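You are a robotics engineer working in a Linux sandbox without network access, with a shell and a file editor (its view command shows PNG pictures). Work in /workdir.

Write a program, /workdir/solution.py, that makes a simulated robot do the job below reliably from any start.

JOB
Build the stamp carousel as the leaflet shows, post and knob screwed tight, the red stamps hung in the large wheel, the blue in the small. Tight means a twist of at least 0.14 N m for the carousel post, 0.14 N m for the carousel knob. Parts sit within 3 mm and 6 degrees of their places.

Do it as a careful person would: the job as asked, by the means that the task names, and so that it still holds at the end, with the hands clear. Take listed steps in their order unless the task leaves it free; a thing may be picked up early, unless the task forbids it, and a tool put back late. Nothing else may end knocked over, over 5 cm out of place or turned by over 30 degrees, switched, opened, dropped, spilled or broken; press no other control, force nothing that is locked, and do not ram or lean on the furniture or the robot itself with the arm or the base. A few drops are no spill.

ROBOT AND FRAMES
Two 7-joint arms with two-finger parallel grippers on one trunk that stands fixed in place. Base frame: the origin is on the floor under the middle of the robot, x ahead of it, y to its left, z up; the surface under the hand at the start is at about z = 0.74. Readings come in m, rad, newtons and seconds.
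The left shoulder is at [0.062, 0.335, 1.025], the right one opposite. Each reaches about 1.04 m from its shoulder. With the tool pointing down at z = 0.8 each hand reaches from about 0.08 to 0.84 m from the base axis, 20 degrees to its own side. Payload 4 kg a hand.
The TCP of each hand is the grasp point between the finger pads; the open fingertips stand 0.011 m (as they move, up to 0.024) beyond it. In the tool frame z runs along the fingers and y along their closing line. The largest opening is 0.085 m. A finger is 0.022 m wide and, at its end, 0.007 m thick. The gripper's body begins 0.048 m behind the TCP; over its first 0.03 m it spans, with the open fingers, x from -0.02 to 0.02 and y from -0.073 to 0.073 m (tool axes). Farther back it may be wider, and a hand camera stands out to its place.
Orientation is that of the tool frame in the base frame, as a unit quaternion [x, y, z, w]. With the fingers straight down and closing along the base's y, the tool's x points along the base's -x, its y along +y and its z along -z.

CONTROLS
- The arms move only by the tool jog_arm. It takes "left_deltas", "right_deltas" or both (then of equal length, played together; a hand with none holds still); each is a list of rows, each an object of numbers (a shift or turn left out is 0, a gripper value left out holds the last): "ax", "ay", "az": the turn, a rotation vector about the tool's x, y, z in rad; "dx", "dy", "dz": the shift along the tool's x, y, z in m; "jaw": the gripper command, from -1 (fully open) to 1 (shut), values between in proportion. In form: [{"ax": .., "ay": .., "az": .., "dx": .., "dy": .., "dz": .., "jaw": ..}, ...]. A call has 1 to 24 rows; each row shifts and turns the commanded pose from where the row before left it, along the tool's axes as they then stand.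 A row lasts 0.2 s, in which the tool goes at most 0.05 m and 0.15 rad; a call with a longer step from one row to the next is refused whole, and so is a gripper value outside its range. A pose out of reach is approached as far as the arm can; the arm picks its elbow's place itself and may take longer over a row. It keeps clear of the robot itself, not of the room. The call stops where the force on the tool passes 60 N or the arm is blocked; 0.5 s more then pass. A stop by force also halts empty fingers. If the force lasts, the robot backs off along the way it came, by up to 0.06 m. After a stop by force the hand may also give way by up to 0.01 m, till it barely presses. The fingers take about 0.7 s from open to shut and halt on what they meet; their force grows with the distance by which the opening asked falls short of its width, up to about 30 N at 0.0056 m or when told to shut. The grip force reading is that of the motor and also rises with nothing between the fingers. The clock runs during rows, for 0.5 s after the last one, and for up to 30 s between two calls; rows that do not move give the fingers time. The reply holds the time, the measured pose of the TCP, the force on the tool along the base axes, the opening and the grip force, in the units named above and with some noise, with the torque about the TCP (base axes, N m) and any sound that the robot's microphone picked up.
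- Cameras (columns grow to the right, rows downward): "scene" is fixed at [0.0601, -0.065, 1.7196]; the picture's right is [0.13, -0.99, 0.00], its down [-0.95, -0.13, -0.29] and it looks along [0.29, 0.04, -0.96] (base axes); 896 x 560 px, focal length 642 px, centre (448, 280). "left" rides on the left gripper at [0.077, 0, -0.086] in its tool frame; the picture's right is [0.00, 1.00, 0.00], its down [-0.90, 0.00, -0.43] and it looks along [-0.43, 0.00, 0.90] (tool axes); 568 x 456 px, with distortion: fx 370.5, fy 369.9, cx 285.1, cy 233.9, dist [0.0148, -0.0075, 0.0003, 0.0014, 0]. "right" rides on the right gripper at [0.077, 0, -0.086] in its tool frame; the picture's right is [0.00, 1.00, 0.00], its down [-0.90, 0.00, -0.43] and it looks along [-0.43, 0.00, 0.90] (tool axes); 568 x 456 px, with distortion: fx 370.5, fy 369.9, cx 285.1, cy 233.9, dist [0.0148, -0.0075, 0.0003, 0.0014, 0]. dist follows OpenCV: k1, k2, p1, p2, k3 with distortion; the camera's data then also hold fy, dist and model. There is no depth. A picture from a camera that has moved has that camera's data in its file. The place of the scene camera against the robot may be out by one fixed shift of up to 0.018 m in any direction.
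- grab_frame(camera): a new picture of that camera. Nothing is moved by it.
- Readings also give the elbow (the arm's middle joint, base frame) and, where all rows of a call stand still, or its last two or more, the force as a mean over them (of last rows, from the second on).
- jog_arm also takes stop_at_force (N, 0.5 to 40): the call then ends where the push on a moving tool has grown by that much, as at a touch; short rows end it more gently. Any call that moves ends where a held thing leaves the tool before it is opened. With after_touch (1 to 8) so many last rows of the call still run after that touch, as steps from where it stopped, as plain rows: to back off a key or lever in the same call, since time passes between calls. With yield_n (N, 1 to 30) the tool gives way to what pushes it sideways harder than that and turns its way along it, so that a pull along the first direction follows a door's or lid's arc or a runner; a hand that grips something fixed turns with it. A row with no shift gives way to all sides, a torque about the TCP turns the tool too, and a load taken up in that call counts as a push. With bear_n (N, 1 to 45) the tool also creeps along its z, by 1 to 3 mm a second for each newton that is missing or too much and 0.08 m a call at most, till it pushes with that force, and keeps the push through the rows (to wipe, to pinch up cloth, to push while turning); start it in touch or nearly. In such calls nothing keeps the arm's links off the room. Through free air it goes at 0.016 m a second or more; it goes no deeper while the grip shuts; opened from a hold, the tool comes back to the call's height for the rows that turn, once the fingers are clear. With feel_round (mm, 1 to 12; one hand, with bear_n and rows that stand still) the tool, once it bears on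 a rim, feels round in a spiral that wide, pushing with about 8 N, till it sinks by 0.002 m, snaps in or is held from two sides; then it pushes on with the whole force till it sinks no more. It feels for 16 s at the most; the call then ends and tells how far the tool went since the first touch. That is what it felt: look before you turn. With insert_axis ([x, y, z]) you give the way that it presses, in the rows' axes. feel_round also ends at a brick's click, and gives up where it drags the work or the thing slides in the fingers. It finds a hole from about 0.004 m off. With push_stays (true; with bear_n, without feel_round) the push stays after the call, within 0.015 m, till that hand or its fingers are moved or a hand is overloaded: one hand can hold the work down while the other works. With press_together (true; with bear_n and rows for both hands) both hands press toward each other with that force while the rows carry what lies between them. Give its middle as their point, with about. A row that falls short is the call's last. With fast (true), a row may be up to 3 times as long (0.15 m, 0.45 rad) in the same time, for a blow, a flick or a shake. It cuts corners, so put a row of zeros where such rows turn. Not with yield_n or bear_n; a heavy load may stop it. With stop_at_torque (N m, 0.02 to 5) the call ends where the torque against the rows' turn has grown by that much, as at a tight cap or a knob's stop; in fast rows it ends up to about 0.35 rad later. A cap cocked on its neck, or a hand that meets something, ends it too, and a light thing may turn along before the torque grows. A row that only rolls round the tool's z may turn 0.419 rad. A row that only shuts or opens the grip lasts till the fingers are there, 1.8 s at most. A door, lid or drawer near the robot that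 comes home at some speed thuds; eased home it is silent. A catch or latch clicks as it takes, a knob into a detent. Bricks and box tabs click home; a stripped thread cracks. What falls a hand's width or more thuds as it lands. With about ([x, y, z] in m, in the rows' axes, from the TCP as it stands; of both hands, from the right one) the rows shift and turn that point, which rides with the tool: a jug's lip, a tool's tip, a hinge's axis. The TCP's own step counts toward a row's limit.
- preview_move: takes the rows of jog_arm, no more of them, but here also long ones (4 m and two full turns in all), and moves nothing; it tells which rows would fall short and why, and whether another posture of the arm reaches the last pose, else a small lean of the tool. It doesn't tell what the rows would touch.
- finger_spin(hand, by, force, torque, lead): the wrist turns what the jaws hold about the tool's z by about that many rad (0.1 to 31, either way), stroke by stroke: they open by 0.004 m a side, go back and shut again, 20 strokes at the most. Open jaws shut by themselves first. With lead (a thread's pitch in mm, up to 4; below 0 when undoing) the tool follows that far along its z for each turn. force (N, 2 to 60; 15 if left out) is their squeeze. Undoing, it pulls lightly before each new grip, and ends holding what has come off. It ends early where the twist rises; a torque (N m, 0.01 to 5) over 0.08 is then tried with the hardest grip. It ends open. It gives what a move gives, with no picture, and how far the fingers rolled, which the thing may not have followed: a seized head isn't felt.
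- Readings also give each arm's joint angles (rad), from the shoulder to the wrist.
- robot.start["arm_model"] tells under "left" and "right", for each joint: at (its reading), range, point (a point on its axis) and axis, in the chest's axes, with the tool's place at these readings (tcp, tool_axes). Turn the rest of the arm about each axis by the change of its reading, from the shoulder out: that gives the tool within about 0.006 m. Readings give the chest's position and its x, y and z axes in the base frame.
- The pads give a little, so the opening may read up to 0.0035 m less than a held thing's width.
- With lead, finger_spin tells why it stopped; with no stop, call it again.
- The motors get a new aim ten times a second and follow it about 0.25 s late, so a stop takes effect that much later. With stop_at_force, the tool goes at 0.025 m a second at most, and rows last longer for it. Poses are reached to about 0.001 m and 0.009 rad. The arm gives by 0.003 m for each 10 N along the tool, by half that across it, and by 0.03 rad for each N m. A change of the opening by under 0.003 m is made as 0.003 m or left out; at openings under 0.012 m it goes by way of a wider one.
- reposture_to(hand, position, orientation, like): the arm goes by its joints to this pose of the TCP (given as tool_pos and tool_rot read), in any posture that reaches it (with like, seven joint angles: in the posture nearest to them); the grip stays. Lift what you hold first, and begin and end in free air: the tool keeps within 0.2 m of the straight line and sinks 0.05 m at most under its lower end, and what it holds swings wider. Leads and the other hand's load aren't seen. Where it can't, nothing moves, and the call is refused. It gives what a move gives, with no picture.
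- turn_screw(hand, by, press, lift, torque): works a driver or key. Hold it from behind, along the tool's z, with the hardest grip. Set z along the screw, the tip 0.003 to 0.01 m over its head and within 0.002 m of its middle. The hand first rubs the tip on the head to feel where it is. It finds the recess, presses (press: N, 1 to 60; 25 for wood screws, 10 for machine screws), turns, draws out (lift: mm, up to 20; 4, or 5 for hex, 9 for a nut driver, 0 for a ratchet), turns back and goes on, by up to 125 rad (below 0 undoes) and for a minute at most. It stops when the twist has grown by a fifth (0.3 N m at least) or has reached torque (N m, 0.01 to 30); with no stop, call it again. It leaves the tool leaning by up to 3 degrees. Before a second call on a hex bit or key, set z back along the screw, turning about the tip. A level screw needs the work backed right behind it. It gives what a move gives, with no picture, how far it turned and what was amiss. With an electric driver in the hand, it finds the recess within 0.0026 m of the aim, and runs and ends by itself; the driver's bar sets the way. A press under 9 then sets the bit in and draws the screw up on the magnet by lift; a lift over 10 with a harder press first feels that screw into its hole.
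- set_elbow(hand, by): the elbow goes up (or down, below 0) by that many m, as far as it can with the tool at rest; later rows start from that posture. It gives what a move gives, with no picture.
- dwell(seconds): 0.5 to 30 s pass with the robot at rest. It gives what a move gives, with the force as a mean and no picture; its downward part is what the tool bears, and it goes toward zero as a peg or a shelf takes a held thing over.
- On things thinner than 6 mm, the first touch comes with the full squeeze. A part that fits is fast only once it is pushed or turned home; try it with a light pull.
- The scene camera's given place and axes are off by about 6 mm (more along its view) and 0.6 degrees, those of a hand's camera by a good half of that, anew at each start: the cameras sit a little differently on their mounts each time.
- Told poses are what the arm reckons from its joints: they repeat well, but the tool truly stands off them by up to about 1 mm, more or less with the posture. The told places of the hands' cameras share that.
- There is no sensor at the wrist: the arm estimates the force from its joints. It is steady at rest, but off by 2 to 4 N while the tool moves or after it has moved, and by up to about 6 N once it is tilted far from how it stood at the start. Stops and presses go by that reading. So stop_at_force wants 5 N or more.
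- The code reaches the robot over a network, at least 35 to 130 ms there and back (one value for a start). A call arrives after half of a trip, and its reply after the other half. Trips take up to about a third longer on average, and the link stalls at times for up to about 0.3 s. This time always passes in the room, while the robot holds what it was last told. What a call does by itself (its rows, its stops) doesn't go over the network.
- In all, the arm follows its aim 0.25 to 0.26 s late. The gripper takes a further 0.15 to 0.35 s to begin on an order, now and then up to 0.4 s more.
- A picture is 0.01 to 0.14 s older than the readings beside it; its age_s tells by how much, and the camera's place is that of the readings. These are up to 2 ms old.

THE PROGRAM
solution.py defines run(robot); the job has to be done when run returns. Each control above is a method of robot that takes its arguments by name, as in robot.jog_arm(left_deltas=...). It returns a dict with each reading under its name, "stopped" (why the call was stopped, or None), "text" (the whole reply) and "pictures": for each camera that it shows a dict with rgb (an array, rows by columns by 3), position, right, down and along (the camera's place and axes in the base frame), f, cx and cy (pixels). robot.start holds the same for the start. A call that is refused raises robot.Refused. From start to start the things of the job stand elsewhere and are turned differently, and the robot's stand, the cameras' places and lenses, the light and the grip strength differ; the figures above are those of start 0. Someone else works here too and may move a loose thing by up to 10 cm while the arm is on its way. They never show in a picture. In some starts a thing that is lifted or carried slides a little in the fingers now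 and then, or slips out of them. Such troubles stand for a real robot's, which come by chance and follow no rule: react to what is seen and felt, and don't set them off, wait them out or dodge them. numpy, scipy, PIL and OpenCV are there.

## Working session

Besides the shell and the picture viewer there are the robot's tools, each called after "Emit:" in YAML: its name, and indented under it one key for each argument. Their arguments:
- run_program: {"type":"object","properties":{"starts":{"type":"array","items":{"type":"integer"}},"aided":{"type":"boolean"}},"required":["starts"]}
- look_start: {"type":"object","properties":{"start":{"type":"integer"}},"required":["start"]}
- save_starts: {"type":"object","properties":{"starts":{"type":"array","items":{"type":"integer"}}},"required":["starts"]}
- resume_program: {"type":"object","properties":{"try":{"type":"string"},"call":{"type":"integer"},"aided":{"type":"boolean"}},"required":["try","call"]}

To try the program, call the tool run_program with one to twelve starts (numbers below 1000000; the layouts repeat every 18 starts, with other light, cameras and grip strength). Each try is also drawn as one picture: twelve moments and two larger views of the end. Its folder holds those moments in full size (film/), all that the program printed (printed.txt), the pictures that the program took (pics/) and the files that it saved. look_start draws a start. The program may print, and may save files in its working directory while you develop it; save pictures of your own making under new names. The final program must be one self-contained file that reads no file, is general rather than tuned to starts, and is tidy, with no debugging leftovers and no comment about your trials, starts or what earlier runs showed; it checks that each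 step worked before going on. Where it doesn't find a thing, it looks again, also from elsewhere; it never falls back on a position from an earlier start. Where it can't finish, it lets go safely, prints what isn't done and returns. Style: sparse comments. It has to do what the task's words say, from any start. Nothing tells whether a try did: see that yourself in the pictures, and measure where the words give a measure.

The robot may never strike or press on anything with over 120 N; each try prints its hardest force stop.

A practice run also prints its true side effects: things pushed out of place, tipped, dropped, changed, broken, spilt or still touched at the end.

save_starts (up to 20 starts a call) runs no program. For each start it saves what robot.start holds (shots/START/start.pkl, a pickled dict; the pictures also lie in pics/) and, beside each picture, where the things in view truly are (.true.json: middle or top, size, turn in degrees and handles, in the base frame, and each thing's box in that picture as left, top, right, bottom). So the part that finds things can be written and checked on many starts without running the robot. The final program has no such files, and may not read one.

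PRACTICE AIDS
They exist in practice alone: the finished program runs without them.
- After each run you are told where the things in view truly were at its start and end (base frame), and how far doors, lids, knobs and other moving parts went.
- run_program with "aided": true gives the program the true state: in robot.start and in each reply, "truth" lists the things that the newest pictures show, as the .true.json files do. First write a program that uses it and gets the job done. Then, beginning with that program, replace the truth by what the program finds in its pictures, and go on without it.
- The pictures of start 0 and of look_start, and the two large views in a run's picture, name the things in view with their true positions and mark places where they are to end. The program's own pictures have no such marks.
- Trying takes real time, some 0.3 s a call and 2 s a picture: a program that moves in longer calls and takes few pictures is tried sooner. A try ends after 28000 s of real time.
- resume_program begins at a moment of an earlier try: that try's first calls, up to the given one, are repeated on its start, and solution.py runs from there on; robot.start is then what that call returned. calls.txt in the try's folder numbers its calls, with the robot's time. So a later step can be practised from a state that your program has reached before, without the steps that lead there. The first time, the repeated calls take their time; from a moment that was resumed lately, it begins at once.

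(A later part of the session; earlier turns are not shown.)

```bash
cd /workdir && cmp solution.py dev/final_040.py && cmp solution.py runs/041_start347/solution.py && echo "same file as tried" && grep -nE '^(import|from) ' solution.py && grep -ciE 'truth|DEV\b|pickle|\.json|open\(' solution.py; grep -n '#' solution.py | cut -c1-150 | head -50
```

```text
same file as tried
6:import contextlib
7:import copy
8:import functools
9:import itertools
11:import cv2
12:import numpy as np
13:from scipy.ndimage import gaussian_filter1d
14:from scipy.spatial.transform import Rotation
0
22:PITCH = 1.25  # of the threads, in mm a turn
30:# Convex pieces of revolution: a tint and a profile of (radius, height) in mm. The first is the one looked for.
49:WHEELS = {'large': (75, 60, 6), 'small': (53, 38, 4)}  # radius and slot circle in mm, number of slots
50:LYING = {'red': (93, 75, 60), 'blue': (91, 75, 60), 'knob': (71, 95, 118, 150, 180), 'post': (85,)}  # degrees of tilt
51:# How each material differs from its surroundings, in the logarithms of red, green and blue.
56:VIVID = {'red': 0.3, 'blue': 0.35}  # the least tint of these paints
124:    riders = ()  # things that are fitted along with it, in its frame
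200:# ---------------------------------------------------------------- pictures
455:# ---------------------------------------------------------------- arms
457:TIP, PLAY = 0.024, 0.012  # the gripping fingertips beyond the TCP; what the fingers open by
511:        self.held = self.hold = None  # the part in the fingers and its pose in the tool frame
512:        self.taken_at = self.taken_from = self.gripped = None  # on taking it: hand's pose, part's height, opening
516:        self.mount = (camera['position'] - self.p) @ self.R, axes @ self.R  # of the camera, as told
517:        self.eye = np.zeros(6)  # the error of that
524:            roll = np.pi - self.joints[4] - self.joints[6]  # tells which full turn the yaw is on
646:# ---------------------------------------------------------------- the scene
763:        # A shadow may have put the spot off the part.
814:# ---------------------------------------------------------------- handling
820:# Where the fingertips come on the upright part, and its width there (mm).
824:KEEP_CLEAR, ORBIT = 0.102, 0.13  # radii round the spindle: where no loose part may be, and where parts are carried
825:# Poses of the left hand for pictures, from the base: over the table, over the spindle, and farther out.
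901:            # The wrist's stops may keep it from rising straight up.
1084:        # The pads centre the part and square its axis.
1117:        arm.jog([arm.pose] * 3)  # notices if it is gone
1160:            cost += 8 * max(0.0, -cell[0] - 0.03)  # away from the table's edge
1215:            # A thin part needs the pads' lowest corner.
1233:            # At first it may touch its neighbours.
1254:                shift = np.r_[seen.mark - thing.mark, 0, 0] * (seen.support > 0.45)  # the wheel may hide it
1326:# ---------------------------------------------------------------- the carousel
1328:# The leaflet's steps: a part with the heights (mm) of its seat and of the spindle's tip, or stamps with their wheel.
1332:HANG = 0.039  # of a stamp's underside below its wheel's
1333:TURNS = {'post': 4, 'knob': 6}  # from the first touch of the threads to the seat
1334:STROKE = 3.0  # rad
1335:# Torques in N m, with room for the error of the arm's estimate; the lesser ones serve only where the fingers slip.
1444:            if not self.find_spindle([arm.look()]):  # now, as the wheel will hide it
1486:        leeway = 0.003 if thing.kind in TURNS else 0.012  # a loose fit slides down the rest by itself
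1503:        turns = max(0.0, needed - (thing.o[2] + MM - seat) / (PITCH * MM))  # it may have been left part way down
1504:        # Strokes keep to the middle of the wrist's range; near its ends the elbow swings and the hand strays.
1568:                    # Each hand begins with the stamps and slots that the other one reaches worst.
1592:        in_view = np.cos(yaw - self.slot(wheel, k)[0]) > 0  # else the fingers hide the wheel
```

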